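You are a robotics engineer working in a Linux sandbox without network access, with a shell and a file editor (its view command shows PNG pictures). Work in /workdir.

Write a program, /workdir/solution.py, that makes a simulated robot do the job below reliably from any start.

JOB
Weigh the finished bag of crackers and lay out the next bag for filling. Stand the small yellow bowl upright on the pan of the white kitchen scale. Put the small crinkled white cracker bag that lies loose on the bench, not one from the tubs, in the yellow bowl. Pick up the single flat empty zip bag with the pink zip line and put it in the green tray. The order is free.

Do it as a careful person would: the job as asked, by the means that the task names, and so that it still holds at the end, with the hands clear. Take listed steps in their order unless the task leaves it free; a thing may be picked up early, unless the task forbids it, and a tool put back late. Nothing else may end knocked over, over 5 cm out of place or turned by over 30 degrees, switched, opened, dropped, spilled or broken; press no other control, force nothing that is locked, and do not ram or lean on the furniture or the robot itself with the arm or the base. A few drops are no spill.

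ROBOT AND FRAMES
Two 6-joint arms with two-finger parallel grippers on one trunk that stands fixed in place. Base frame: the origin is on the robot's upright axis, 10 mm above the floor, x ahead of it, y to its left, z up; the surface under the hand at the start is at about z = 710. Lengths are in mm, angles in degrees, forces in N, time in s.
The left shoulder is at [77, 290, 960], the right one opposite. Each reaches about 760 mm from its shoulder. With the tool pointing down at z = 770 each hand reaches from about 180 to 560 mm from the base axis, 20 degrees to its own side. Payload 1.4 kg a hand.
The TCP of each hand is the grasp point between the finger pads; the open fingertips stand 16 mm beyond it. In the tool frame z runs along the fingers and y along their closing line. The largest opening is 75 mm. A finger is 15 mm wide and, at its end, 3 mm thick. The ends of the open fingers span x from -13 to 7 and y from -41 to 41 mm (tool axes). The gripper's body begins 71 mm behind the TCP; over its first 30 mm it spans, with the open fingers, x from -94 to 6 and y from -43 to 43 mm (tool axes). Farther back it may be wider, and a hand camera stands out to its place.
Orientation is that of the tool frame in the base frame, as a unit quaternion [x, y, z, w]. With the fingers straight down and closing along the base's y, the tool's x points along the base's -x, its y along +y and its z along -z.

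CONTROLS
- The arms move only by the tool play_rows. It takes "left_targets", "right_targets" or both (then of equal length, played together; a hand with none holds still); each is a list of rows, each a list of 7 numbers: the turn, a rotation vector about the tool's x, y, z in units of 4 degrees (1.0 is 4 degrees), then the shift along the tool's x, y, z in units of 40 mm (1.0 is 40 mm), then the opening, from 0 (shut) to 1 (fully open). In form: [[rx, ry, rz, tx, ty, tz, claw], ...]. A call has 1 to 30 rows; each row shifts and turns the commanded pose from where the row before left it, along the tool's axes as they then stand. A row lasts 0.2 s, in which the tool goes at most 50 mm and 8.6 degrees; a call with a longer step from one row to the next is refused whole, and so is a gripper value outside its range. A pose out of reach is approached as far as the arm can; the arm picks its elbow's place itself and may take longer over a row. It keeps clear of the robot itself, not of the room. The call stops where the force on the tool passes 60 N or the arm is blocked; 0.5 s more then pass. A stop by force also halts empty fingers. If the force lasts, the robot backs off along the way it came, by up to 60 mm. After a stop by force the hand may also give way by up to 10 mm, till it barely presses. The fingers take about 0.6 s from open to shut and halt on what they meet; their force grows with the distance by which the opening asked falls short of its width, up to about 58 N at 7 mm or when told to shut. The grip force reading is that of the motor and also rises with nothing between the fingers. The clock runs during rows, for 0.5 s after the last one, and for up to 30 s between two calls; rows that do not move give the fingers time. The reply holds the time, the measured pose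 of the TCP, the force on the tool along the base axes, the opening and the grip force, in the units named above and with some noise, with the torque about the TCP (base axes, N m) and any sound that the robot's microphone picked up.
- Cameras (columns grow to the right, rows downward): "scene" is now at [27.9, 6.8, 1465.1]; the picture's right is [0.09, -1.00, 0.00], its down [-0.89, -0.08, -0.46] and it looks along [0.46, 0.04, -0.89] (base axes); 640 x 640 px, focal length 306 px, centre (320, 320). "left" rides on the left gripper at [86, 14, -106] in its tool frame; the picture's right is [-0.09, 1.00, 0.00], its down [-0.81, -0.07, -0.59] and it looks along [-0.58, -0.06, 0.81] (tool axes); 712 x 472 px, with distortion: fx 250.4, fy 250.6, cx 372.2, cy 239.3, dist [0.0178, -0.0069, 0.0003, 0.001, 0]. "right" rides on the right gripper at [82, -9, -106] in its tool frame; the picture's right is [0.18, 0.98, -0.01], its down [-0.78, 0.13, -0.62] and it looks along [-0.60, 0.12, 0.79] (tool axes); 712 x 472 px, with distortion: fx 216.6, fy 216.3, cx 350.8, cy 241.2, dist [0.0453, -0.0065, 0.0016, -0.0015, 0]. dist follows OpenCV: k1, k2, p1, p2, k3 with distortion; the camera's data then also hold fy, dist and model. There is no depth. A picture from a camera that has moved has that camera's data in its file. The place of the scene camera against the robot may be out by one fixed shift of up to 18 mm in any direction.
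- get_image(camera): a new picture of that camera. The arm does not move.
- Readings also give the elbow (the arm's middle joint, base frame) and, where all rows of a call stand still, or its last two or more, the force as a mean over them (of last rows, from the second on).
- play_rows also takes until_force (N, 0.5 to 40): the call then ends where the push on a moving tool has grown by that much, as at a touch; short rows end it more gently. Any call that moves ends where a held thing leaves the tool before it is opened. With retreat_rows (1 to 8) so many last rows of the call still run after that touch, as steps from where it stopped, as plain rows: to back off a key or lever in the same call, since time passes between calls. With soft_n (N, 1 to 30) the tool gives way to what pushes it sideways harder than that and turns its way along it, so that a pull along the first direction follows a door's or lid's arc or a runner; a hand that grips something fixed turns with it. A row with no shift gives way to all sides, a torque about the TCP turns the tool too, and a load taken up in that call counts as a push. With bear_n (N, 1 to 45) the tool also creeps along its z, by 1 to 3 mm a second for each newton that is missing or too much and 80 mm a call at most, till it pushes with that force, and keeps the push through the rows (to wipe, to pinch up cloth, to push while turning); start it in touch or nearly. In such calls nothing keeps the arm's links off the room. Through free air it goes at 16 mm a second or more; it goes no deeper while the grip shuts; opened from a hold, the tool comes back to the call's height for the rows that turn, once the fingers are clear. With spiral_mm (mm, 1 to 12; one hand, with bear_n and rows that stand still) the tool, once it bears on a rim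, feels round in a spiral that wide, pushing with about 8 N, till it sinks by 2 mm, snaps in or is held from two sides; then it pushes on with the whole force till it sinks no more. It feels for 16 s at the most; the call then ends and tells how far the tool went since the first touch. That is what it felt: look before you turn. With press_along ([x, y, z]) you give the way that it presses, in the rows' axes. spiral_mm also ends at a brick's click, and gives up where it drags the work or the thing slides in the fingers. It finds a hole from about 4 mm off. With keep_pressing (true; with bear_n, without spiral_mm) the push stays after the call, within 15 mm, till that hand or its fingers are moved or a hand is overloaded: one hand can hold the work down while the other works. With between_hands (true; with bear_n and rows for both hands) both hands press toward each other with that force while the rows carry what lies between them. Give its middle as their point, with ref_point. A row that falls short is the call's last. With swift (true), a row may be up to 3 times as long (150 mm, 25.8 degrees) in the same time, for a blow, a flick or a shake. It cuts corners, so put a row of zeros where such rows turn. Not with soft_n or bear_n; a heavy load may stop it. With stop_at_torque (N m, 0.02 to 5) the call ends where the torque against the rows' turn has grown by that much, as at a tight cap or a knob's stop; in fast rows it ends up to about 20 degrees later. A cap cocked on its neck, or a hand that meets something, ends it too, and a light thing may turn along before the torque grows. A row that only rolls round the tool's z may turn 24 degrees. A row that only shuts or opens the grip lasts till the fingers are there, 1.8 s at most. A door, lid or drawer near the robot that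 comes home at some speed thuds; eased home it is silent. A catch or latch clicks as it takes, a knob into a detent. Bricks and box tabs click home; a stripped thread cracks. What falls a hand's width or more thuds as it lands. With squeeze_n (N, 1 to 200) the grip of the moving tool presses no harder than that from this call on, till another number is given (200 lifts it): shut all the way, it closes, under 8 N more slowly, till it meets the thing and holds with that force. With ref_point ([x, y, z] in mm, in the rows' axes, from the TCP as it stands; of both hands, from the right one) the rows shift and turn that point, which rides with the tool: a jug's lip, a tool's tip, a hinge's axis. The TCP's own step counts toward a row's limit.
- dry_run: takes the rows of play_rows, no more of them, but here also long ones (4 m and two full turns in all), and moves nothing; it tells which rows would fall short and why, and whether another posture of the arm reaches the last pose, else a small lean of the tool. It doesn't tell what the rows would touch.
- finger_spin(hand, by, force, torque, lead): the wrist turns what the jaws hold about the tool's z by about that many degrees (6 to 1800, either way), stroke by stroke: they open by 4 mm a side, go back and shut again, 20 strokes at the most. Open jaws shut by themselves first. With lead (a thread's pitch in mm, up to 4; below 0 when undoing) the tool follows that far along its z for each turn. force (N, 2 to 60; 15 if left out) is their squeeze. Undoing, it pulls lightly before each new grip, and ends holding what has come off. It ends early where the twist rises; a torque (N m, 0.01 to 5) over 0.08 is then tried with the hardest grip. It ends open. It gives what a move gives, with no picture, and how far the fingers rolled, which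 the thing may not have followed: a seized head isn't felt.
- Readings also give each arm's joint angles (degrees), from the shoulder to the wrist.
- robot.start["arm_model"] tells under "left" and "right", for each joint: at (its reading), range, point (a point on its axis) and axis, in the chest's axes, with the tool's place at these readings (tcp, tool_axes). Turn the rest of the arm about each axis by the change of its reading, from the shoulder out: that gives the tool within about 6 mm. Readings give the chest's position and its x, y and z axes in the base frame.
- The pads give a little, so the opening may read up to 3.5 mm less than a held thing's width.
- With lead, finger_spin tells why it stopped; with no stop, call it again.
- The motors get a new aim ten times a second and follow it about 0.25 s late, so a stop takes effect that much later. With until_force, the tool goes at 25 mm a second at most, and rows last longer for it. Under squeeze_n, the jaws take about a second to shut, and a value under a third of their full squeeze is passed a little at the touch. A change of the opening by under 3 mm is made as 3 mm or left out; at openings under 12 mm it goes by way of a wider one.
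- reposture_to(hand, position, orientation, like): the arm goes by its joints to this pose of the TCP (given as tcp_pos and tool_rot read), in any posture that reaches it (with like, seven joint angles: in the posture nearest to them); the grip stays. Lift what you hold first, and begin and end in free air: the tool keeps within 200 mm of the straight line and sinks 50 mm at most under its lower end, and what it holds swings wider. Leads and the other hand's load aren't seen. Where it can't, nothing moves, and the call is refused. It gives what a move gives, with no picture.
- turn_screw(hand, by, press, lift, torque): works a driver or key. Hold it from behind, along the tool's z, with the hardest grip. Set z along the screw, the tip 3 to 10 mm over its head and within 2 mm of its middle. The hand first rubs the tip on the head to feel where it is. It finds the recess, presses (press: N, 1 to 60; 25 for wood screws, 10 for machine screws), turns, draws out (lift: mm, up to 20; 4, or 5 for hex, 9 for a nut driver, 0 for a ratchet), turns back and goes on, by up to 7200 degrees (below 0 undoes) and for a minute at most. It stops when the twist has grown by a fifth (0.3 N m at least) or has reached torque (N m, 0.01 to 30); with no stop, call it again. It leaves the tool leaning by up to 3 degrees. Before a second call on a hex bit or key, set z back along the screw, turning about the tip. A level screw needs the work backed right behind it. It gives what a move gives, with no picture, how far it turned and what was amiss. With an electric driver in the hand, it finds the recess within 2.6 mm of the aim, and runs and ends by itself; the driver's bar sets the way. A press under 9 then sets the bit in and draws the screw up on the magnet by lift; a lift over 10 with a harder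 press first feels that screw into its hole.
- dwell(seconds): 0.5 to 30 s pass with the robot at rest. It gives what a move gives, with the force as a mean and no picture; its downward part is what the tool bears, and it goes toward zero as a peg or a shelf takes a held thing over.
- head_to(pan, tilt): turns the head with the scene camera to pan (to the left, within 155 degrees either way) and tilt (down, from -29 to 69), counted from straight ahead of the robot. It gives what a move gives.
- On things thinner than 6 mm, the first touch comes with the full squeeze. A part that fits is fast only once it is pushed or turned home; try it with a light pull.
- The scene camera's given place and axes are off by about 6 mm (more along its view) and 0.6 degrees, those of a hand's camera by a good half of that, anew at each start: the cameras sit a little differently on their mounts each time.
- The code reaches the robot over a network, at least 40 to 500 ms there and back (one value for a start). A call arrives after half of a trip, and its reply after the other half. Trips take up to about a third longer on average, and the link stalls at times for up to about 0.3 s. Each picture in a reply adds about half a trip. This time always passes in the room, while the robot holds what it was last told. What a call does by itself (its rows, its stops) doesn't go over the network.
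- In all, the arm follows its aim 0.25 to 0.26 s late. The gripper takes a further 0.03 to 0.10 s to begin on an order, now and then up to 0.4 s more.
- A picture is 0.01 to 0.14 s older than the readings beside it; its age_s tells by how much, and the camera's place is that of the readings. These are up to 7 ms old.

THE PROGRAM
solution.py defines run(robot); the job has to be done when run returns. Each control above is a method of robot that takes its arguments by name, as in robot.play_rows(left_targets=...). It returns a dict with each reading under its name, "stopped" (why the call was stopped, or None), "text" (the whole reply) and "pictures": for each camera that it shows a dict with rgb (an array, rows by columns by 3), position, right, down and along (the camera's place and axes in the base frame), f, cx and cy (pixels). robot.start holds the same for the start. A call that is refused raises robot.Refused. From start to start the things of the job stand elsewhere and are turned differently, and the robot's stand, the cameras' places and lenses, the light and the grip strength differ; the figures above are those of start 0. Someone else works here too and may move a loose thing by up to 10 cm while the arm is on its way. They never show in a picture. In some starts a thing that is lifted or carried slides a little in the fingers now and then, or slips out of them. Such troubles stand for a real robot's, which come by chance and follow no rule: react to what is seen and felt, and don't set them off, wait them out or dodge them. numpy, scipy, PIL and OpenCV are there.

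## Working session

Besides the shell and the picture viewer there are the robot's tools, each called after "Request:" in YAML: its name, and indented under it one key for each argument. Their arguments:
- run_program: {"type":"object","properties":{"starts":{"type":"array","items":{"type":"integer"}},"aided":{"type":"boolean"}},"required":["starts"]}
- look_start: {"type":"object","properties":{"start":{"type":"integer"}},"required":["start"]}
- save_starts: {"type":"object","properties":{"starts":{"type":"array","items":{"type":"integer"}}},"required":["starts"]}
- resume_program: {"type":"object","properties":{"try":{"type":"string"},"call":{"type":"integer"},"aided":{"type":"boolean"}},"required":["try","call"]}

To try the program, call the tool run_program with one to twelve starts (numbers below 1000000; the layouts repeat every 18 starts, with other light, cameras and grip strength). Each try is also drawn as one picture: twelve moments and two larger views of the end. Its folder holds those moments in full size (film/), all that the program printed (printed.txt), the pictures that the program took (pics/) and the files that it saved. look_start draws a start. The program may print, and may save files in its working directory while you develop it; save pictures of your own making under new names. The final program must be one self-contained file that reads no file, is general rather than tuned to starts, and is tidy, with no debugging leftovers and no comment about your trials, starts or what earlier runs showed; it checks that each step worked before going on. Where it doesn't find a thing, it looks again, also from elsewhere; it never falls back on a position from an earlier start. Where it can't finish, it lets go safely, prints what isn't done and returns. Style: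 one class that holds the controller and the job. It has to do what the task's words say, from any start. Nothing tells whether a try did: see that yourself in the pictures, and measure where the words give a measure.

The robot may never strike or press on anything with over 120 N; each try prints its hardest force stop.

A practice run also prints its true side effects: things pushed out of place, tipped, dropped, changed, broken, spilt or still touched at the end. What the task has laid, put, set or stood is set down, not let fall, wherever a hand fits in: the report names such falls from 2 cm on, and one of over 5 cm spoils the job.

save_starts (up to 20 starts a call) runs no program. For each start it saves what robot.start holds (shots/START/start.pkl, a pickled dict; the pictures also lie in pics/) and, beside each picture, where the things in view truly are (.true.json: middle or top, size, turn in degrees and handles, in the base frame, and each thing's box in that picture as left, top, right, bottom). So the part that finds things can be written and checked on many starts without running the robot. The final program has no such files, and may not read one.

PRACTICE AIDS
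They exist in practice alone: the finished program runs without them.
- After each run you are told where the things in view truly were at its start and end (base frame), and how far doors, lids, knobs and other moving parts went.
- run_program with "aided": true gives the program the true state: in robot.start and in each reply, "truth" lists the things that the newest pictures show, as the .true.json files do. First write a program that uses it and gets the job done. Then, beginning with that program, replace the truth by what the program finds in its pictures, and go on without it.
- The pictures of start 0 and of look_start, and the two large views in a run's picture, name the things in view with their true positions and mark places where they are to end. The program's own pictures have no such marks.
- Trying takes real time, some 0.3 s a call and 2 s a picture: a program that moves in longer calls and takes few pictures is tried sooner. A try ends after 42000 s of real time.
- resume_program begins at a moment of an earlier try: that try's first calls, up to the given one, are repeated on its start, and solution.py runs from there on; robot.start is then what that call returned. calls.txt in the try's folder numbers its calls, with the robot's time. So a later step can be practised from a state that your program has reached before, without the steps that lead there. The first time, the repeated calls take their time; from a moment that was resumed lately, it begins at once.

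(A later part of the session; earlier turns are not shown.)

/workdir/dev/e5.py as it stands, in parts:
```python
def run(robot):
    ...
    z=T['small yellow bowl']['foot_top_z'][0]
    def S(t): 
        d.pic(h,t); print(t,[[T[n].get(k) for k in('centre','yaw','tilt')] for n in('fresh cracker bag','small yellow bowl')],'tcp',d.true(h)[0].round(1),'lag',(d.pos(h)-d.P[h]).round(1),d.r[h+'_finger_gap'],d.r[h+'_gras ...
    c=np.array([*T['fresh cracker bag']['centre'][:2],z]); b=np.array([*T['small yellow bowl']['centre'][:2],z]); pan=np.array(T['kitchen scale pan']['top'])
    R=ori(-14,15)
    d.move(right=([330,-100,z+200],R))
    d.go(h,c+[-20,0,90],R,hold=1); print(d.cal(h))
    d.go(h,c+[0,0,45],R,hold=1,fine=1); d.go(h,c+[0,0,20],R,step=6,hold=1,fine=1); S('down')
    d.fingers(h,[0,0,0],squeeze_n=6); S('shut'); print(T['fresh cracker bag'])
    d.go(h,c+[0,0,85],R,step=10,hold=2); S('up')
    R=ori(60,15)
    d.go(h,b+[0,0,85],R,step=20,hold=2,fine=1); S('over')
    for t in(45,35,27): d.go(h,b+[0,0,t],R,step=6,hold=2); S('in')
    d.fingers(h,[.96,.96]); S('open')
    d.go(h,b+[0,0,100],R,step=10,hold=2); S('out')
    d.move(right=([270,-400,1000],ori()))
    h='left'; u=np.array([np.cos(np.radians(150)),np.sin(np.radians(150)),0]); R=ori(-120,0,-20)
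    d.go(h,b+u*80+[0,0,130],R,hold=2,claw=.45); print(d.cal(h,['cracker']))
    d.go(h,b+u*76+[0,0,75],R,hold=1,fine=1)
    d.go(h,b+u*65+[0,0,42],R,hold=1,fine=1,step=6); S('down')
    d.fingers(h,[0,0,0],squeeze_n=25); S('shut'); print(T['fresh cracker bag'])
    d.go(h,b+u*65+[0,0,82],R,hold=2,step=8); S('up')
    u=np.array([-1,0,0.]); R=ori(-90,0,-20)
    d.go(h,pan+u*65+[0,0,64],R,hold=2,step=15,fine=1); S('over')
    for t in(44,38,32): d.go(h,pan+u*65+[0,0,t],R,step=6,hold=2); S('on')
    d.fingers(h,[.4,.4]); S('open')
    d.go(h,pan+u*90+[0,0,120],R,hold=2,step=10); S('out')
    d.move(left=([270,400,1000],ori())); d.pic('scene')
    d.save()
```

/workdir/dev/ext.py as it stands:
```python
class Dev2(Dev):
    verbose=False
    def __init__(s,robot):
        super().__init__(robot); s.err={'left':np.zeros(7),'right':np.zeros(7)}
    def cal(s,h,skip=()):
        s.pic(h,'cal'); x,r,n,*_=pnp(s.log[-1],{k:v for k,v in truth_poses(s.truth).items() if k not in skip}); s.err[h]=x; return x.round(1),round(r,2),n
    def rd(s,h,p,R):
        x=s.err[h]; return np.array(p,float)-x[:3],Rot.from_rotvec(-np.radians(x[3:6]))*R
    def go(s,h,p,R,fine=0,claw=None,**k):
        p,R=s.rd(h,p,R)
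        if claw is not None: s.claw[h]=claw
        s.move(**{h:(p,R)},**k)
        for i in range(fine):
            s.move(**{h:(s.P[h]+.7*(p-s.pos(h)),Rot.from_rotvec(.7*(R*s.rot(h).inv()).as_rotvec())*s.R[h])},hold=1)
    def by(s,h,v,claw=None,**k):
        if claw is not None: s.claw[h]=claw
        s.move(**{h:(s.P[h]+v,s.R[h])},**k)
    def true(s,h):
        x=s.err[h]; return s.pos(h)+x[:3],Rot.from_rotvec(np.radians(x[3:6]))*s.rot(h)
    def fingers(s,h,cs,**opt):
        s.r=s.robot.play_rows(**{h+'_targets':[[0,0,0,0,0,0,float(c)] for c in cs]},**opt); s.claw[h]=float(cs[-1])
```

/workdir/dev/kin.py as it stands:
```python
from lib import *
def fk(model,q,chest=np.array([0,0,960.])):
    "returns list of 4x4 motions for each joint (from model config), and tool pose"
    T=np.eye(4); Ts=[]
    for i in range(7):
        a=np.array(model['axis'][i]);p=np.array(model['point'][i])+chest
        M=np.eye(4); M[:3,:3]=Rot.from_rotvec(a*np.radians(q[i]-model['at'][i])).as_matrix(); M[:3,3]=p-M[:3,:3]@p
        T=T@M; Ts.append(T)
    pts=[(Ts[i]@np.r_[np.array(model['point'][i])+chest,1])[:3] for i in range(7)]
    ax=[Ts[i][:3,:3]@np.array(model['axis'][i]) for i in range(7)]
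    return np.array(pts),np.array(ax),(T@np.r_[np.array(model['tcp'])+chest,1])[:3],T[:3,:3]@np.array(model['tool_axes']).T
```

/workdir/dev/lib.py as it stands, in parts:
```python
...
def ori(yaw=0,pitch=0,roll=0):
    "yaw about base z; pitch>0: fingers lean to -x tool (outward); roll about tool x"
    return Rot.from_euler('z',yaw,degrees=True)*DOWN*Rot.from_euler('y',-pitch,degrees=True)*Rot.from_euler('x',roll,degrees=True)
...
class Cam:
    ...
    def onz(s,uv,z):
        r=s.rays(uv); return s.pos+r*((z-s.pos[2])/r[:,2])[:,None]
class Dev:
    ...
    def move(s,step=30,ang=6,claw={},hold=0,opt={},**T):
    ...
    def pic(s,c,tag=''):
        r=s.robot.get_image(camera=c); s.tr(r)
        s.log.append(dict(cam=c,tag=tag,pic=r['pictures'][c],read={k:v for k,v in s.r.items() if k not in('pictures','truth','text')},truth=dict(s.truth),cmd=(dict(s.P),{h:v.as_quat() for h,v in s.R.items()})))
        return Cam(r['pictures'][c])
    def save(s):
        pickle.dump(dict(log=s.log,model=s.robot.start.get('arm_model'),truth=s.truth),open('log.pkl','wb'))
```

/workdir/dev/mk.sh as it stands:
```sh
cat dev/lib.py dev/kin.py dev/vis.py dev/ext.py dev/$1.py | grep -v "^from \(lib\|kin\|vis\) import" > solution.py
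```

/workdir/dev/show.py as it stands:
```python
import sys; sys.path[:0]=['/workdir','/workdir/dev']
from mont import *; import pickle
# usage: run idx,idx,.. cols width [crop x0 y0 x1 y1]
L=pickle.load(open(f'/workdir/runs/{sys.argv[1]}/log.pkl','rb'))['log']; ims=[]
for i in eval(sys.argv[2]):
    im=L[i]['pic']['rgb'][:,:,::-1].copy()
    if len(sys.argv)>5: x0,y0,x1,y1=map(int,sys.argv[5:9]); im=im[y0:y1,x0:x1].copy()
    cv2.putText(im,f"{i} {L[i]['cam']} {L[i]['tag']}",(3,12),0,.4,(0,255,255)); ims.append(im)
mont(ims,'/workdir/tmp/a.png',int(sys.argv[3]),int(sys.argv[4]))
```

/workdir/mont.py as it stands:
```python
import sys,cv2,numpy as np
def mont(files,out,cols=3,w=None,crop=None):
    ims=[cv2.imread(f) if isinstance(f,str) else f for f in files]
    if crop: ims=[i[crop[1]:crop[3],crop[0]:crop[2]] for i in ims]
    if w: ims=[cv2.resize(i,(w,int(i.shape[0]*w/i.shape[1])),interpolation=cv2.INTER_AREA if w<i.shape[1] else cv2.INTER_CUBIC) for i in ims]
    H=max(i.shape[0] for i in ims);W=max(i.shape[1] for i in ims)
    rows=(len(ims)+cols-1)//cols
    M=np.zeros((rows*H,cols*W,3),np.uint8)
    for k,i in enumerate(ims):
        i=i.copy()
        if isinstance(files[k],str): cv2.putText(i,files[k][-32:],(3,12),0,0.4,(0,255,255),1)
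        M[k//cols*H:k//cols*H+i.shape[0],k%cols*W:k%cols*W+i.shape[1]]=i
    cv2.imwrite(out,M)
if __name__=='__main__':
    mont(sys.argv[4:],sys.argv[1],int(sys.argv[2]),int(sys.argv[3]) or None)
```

View /workdir/tmp/a.png

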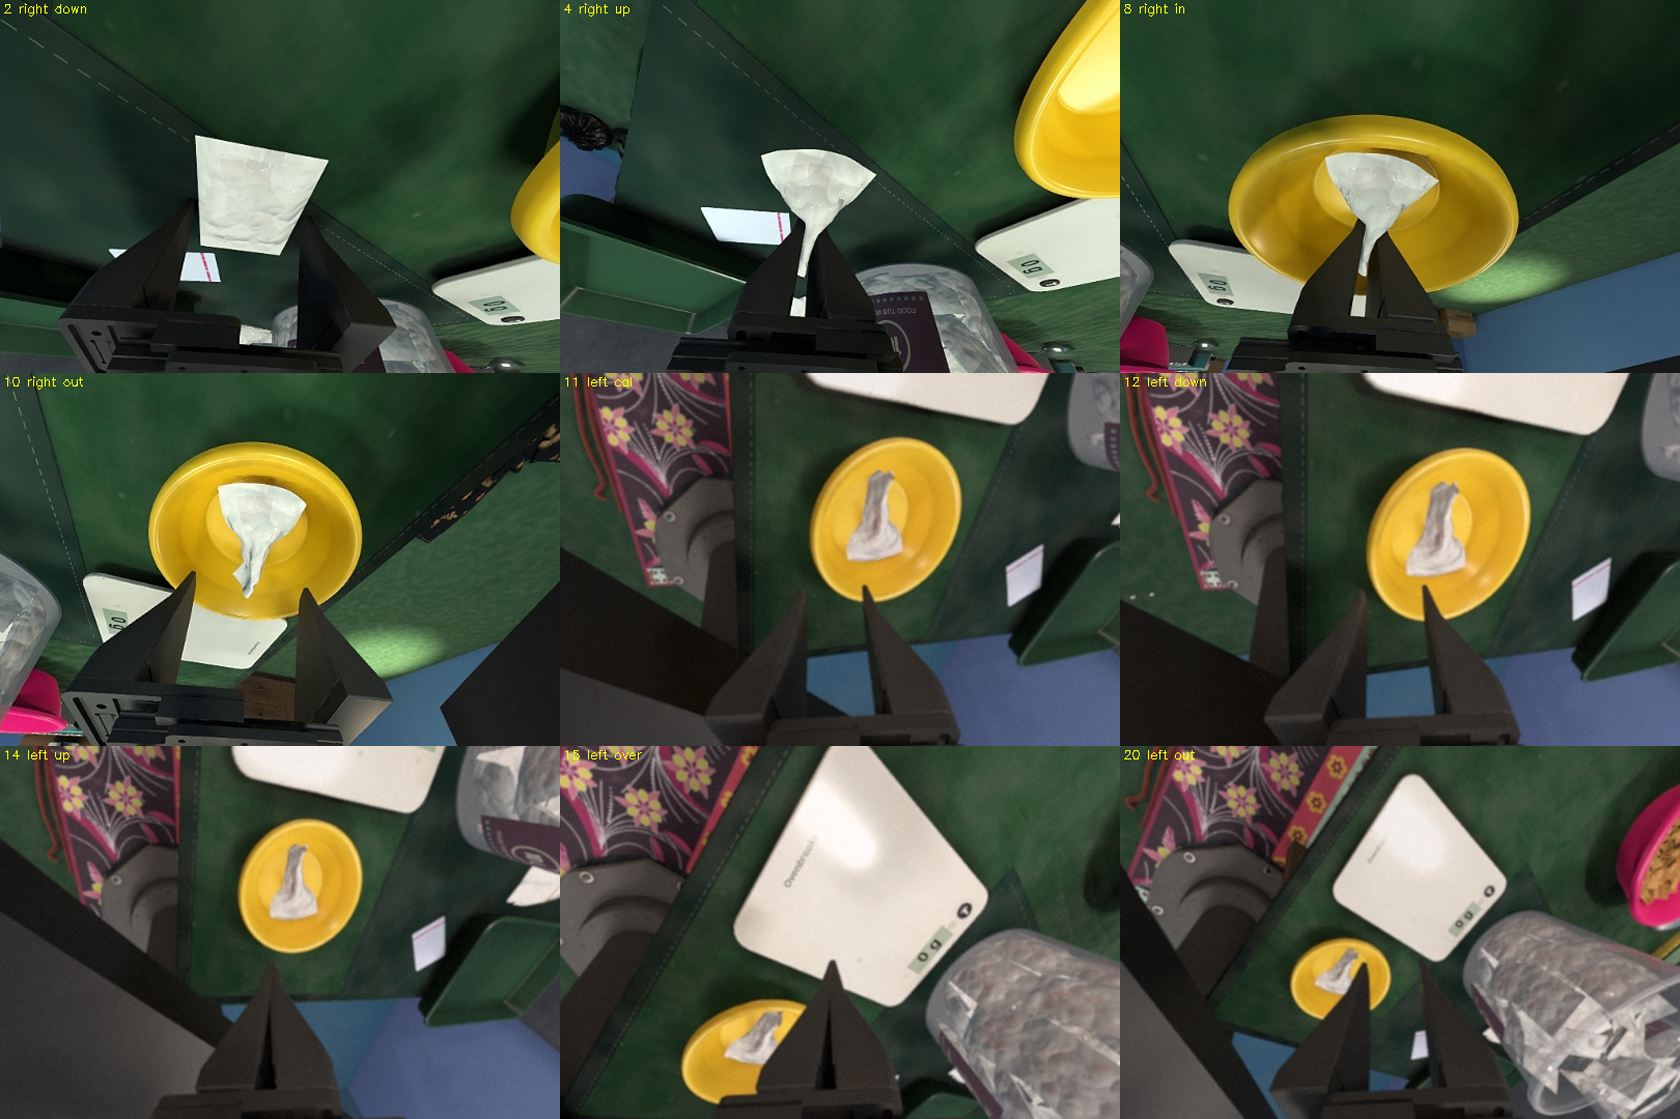

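```bash
cd /workdir; python3 - <<'E'
import sys; sys.path[:0]=['/workdir','/workdir/dev']
from vis import *
d=pickle.load(open('shots/0/start.pkl','rb')); c=Cam(d['pictures']['scene']); print(c.onz([(65,522),(598,578),(150,385),(490,415)],895).round())
s=open('dev/e5.py').read()
s=s.replace("""    d.fingers(h,[0,0,0],squeeze_n=6); S('shut'); print(T['fresh cracker bag'])
""","""    for g in(58,52,46,40):
        d.fingers(h,[g/75]*2); S('shut')
        d.go(h,c+[0,0,55],R,step=10,hold=2); S('up')
        d.go(h,c+[0,0,19],R,step=6,hold=1,fine=1)
""").replace("[.96,.96]","[.8,.8]").replace("; print(T['fresh cracker bag'])","").replace("for t in(45,35,27)","for t in(22,)")
s=s.replace("np.radians(150)","np.radians(90)").replace("ori(-120,0,-20)","ori(0,0,20)").replace("u=np.array([-1,0,0.]); R=ori(-90,0,-20)","u=np.array([-.5,.866,0.]); R=ori(30,0,20)")
open('dev/e5.py','w').write(s)
E
sh dev/mk.sh e5
```

```text
[[ -71.  397.  895.]
 [ -66. -410.  895.]
 [ 152.  339.  895.]
 [ 155. -290.  895.]]
```

Request:
run_program:
  starts: [0]
  aided: true

```text
start 0: the program ran to its end; ended at 88 s after 72 calls; force stops 0; side effects: none; picture: runs/012_start0/film.png
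truly, at the start (base frame, mm): small yellow bowl middle [313.0, 155.0, 734.0], turned 42.0 degrees; kitchen scale pan top [439.0, 282.0, 728.0], turned 49.0 degrees; fresh cracker bag middle [383.0, -12.0, 720.0], turned -104.0 degrees; weighing bowl top [313.0, 155.0, 714.0], turned 42.0 degrees; empty zip bag middle [473.0, -99.0, 711.0], its own corners [[437.0, -142.0, 711.0], [499.0, -149.0, 711.0], [509.0, -58.0, 711.0], [448.0, -51.0, 711.0]], 100% lying open; green tray top [599.0, -285.0, 714.0], turned 136.0 degrees; mixed cracker bag middle [550.0, 84.0, 863.0], turned -85.0 degrees; mixed cracker bag middle [560.0, 160.0, 876.0], turned -121.0 degrees; mixed cracker bag middle [585.0, 101.0, 908.0], turned 110.0 degrees; mixed cracker bag middle [559.0, 142.0, 811.0], turned -128.0 degrees; mixed cracker bag middle [588.0, 31.0, 890.0], turned 16.0 degrees; mixed cracker bag middle [606.0, 125.0, 898.0], turned -135.0 degrees; kitchen scale middle [452.0, 270.0, 719.0], turned 49.0 degrees; mixed cracker bag middle [620.0, 195.0, 899.0], turned -154.0 degrees; mixed cracker bag middle [598.0, 12.0, 851.0], turned 154.0 degrees; mixed cracker bag middle [628.0, 75.0, 897.0], turned -41.0 degrees
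truly, at the end (base frame, mm): small yellow bowl middle [448.0, 278.0, 752.0], turned 81.0 degrees; kitchen scale pan top [439.0, 282.0, 728.0], turned 49.0 degrees; fresh cracker bag middle [452.0, 280.0, 745.0]; weighing bowl top [448.0, 278.0, 732.0], turned 81.0 degrees; empty zip bag middle [473.0, -99.0, 711.0], its own corners [[437.0, -142.0, 711.0], [499.0, -149.0, 711.0], [509.0, -58.0, 711.0], [448.0, -51.0, 711.0]], 100% lying open; green tray top [599.0, -285.0, 714.0], turned 136.0 degrees; kitchen scale middle [452.0, 270.0, 719.0], turned 49.0 degrees; mixed cracker bag middle [560.0, 160.0, 876.0], turned -121.0 degrees; kitchen scale tare button middle [553.0, 256.0, 729.0], slid to -0.0 (shut 0.0, open 2.0); mixed cracker bag middle [620.0, 195.0, 899.0], turned -154.0 degrees; mixed cracker bag middle [610.0, 195.0, 841.0], turned -167.0 degrees; mixed cracker bag middle [606.0, 166.0, 850.0], turned -123.0 degrees; mixed cracker bag middle [559.0, 142.0, 811.0], turned -128.0 degrees; hanging edge of the table cloth middle [446.0, -247.0, 653.0], its own corners [[289.0, -95.0, 491.0], [612.0, -410.0, 665.0], [613.0, -410.0, 690.0], [280.0, -83.0, 690.0]], 37% lying open; mixed cracker bag middle [606.0, 125.0, 898.0], turned -135.0 degrees; mixed cracker bag middle [585.0, 101.0, 908.0], turned 110.0 degrees
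truly, parts that move: kitchen scale tare button slides from 0 (shut) to 2 (open) mm: -0 at the start, -0 to -0 on the way, -0 at the end
.0, 734.0], 42.0, 0]] tcp [381.  -14.5 757.9] lag [-2.  -2.5 -7.1] 50.0 0.5 
shut [[[387.0, -11.0, 718.0], None, None], [[313.0, 155.0, 734.0], 42.0, 0]] tcp [386.1 -10.4 732.7] lag [5.5 2.9 8.4] 44.3 0.7 
up [[[380.0, -18.0, 735.0], None, None], [[313.0, 155.0, 734.0], 42.0, 0]] tcp [379.7 -16.5 755.1] lag [-3.3 -4.5 -9.9] 44.3 0.4 
shut [[[388.0, -11.0, 718.0], None, None], [[313.0, 155.0, 734.0], 42.0, 0]] tcp [386.7 -10.7 732.8] lag [6.3 2.5 8.3] 38.5 0.8 
up [[[380.0, -17.0, 736.0], None, None], [[313.0, 155.0, 734.0], 42.0, 0]] tcp [379.9 -16.9 755.7] lag [-3.1 -4.9 -9.3] 38.5 0.3 
up [[[381.0, -16.0, 767.0], None, None], [[313.0, 155.0, 734.0], 42.0, 0]] tcp [380.4 -16.7 786.1] lag [-2.6 -4.7 -8.9] 38.2 0.5 
over [[[315.0, 154.0, 776.0], None, None], [[313.0, 155.0, 734.0], 42.0, 0]] tcp [314.2 154.8 797.4] lag [ 3.7 -0.6  4.8] 38.2 0.7 
in [[[316.0, 155.0, 725.0], None, None], [[313.0, 155.0, 734.0], 42.0, 0]] tcp [315.8 156.6 740. ] lag [2.8 1.6 8. ] 38.5 0.8 
open [[[317.0, 156.0, 727.0], None, None], [[313.0, 155.0, 734.0], 42.0, 0]] tcp [316.2 157.5 738.9] lag [3.2 2.5 6.9] 60.5 0.1 
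out [[[318.0, 152.0, 728.0], None, None], [[313.0, 154.0, 734.0], 41.0, 0]] tcp [312.5 150.3 801.1] lag [-0.5 -4.7 -8.9] 60.5 0.0 
(array([-1.8,  2.9,  2.8, -0.7, -0.8, -0.6,  0.1]), np.float64(0.3), 292)
down [[[318.0, 152.0, 728.0], None, None], [[313.0, 154.0, 734.0], 41.0, 0]] tcp [314.1 219.3 753. ] lag [ 3.1 -0.7  2.9] 33.5 0.1 
shut [[[320.0, 151.0, 728.0], None, None], [[315.0, 153.0, 735.0], 44.0, 2]] tcp [313.  218.  753.4] lag [ 2.  -2.   3.3] 10.1 26.0 
up [[[317.0, 156.0, 753.0], None, None], [[313.0, 156.0, 760.0], 47.0, 10]] tcp [309.1 219.2 787.6] lag [-3.9 -0.8 -4.4] 8.6 37.2 
over [[[444.0, 284.0, 757.0], None, None], [[440.0, 282.0, 764.0], 77.0, 10]] tcp [406.6 338.  792.3] lag [-0.7 -1.7  0.2] 8.6 36.8 
on [[[451.0, 282.0, 749.0], None, None], [[447.0, 280.0, 756.0], 77.0, 8]] tcp [412.9 336.  781.9] lag [ 6.4 -2.3  9.9] 8.6 36.7 
on [[[455.0, 279.0, 748.0], None, None], [[451.0, 277.0, 755.0], 77.0, 6]] tcp [415.6 334.3 778.5] lag [ 9.1 -4.  12.5] 8.6 37.5 
on [[[458.0, 277.0, 748.0], None, None], [[454.0, 275.0, 754.0], 77.0, 4]] tcp [418.2 333.3 775.3] lag [11.7 -5.  15.3] 8.6 37.4 
open [[[457.0, 277.0, 745.0], None, None], [[453.0, 276.0, 752.0], 77.0, 0]] tcp [409.5 336.7 764.6] lag [ 3.  -1.6  4.6] 29.5 0.3 
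out [[[452.0, 280.0, 745.0], None, None], [[448.0, 278.0, 752.0], 81.0, 0]] tcp [392.2 356.2 841.1] lag [-1.8 -3.7 -6.9] 29.5 0.0
```

```bash
cd /workdir; head -13 runs/012_start0/printed.txt | sed 's/, None, None//; s/\[\[313.0, 155.0, 734.0\], 42.0, 0\]//'; python3 dev/show.py $(ls runs | tail -1) "[4,6,8,10,15,17,19,20,25]" 3 500 100 20 640 380
```

```text
(array([-9.8, 10.1,  6.2,  2. , -3.9,  0.7,  0.1]), np.float64(0.11), 255)
down [[[383.0, -12.0, 720.0], -104.0, 0], ] tcp [384.1 -10.9 732.5] lag [2.6 2.8 6. ] 74.9 0.1 
shut [[[383.0, -11.0, 719.0]], ] tcp [383.2 -11.2 731.8] lag [1.7 2.5 5.3] 58.0 0.3 
up [[[378.0, -15.0, 741.0]], ] tcp [378.9 -16.  756.4] lag [-4.1 -4.  -8.6] 58.0 0.2 
shut [[[384.0, -12.0, 719.0]], ] tcp [384.  -11.7 731.4] lag [2.5 1.7 5.5] 50.4 1.5 
up [[[382.0, -16.0, 735.0]], ] tcp [381.  -14.5 757.9] lag [-2.  -2.5 -7.1] 50.0 0.5 
shut [[[387.0, -11.0, 718.0]], ] tcp [386.1 -10.4 732.7] lag [5.5 2.9 8.4] 44.3 0.7 
up [[[380.0, -18.0, 735.0]], ] tcp [379.7 -16.5 755.1] lag [-3.3 -4.5 -9.9] 44.3 0.4 
shut [[[388.0, -11.0, 718.0]], ] tcp [386.7 -10.7 732.8] lag [6.3 2.5 8.3] 38.5 0.8 
up [[[380.0, -17.0, 736.0]], ] tcp [379.9 -16.9 755.7] lag [-3.1 -4.9 -9.3] 38.5 0.3 
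up [[[381.0, -16.0, 767.0]], ] tcp [380.4 -16.7 786.1] lag [-2.6 -4.7 -8.9] 38.2 0.5 
over [[[315.0, 154.0, 776.0]], ] tcp [314.2 154.8 797.4] lag [ 3.7 -0.6  4.8] 38.2 0.7 
in [[[316.0, 155.0, 725.0]], ] tcp [315.8 156.6 740. ] lag [2.8 1.6 8. ] 38.5 0.8 
```

View /workdir/tmp/a.png

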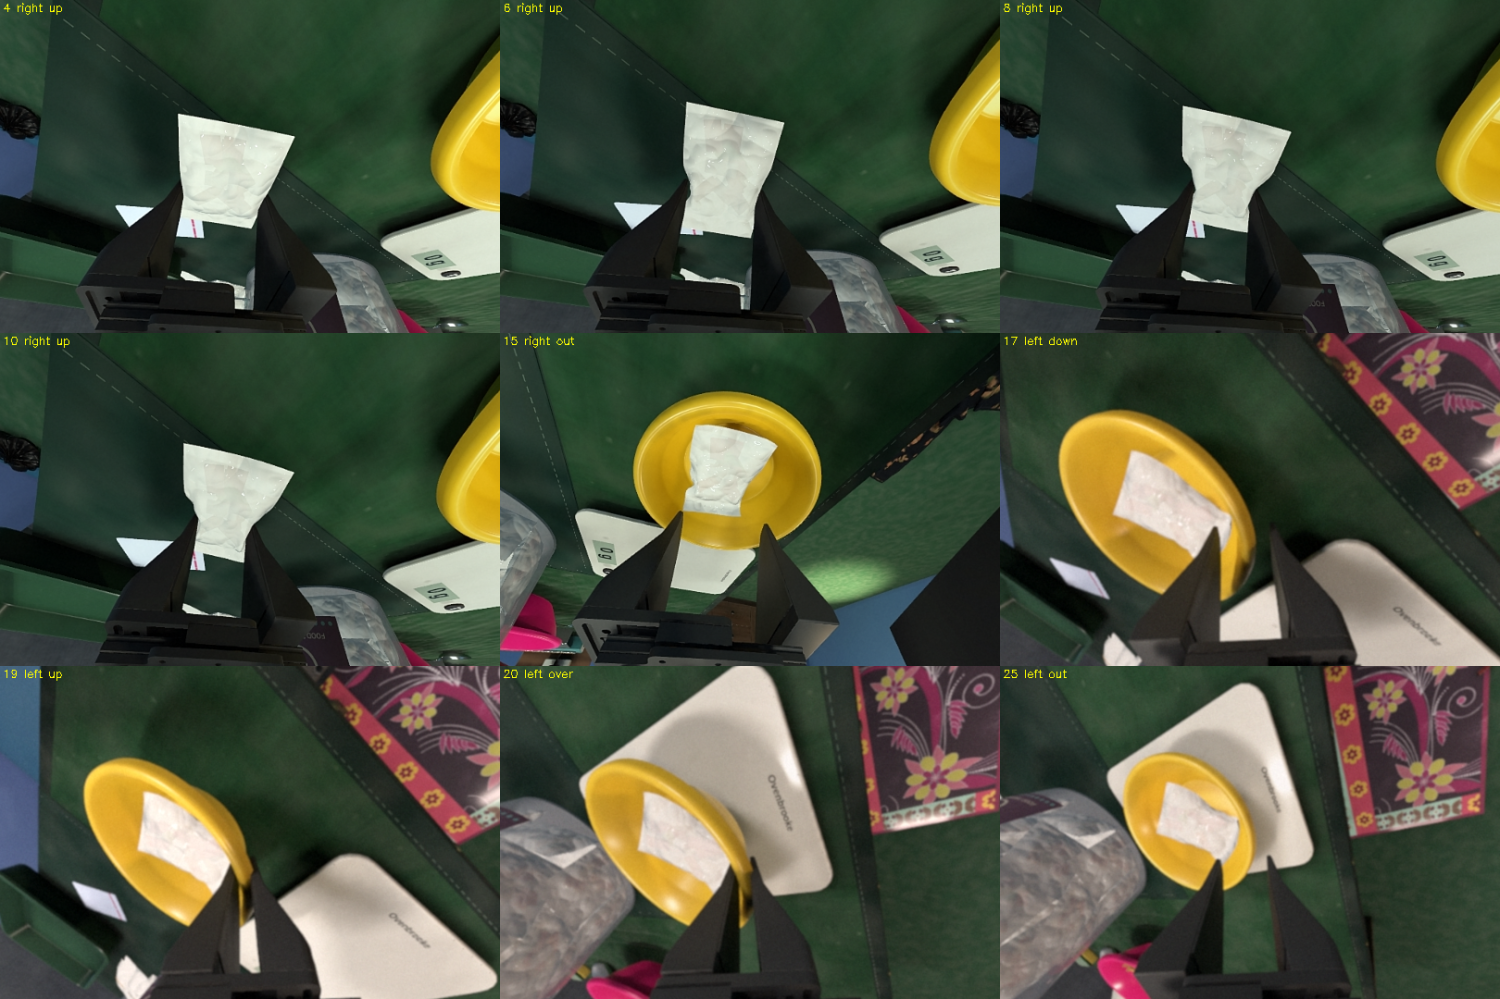

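```bash
cd /workdir
cat > dev/e6.py <<'E'
def run(robot):
    d=Dev2(robot)
    d.move(left=([280,420,1000],ori()),right=([250,-450,1000],ori()),hold=1)
    d.pic('scene','park')
    T=d.truth
    z=T['small yellow bowl']['foot_top_z'][0]
    b=np.array(T['small yellow bowl']['centre'][:2]); c=np.array(T['fresh cracker bag']['centre'][:2]); zp=np.array(T['empty zip bag']['centre'][:2]); pan=np.array(T['kitchen scale pan']['top'][:2]); tr=np.array(T['green tray']['top'][:2])
    d.move(left=([370,230,z+250],ori(-10,0)),right=([390,-150,z+250],ori(10,0)),hold=1); d.pic('left'); d.pic('right')
    d.move(right=([*(zp+[-10,-20]),z+110],ori(10,20)),left=([*(pan+[-30,40]),z+150],ori(-10,20)),hold=1); d.pic('right'); d.pic('left')
    d.move(right=([500,-300,z+230],ori(0,5)),hold=1); d.pic('right')
    d.save()
E
sh dev/mk.sh e6
```

```text
(no output)
```

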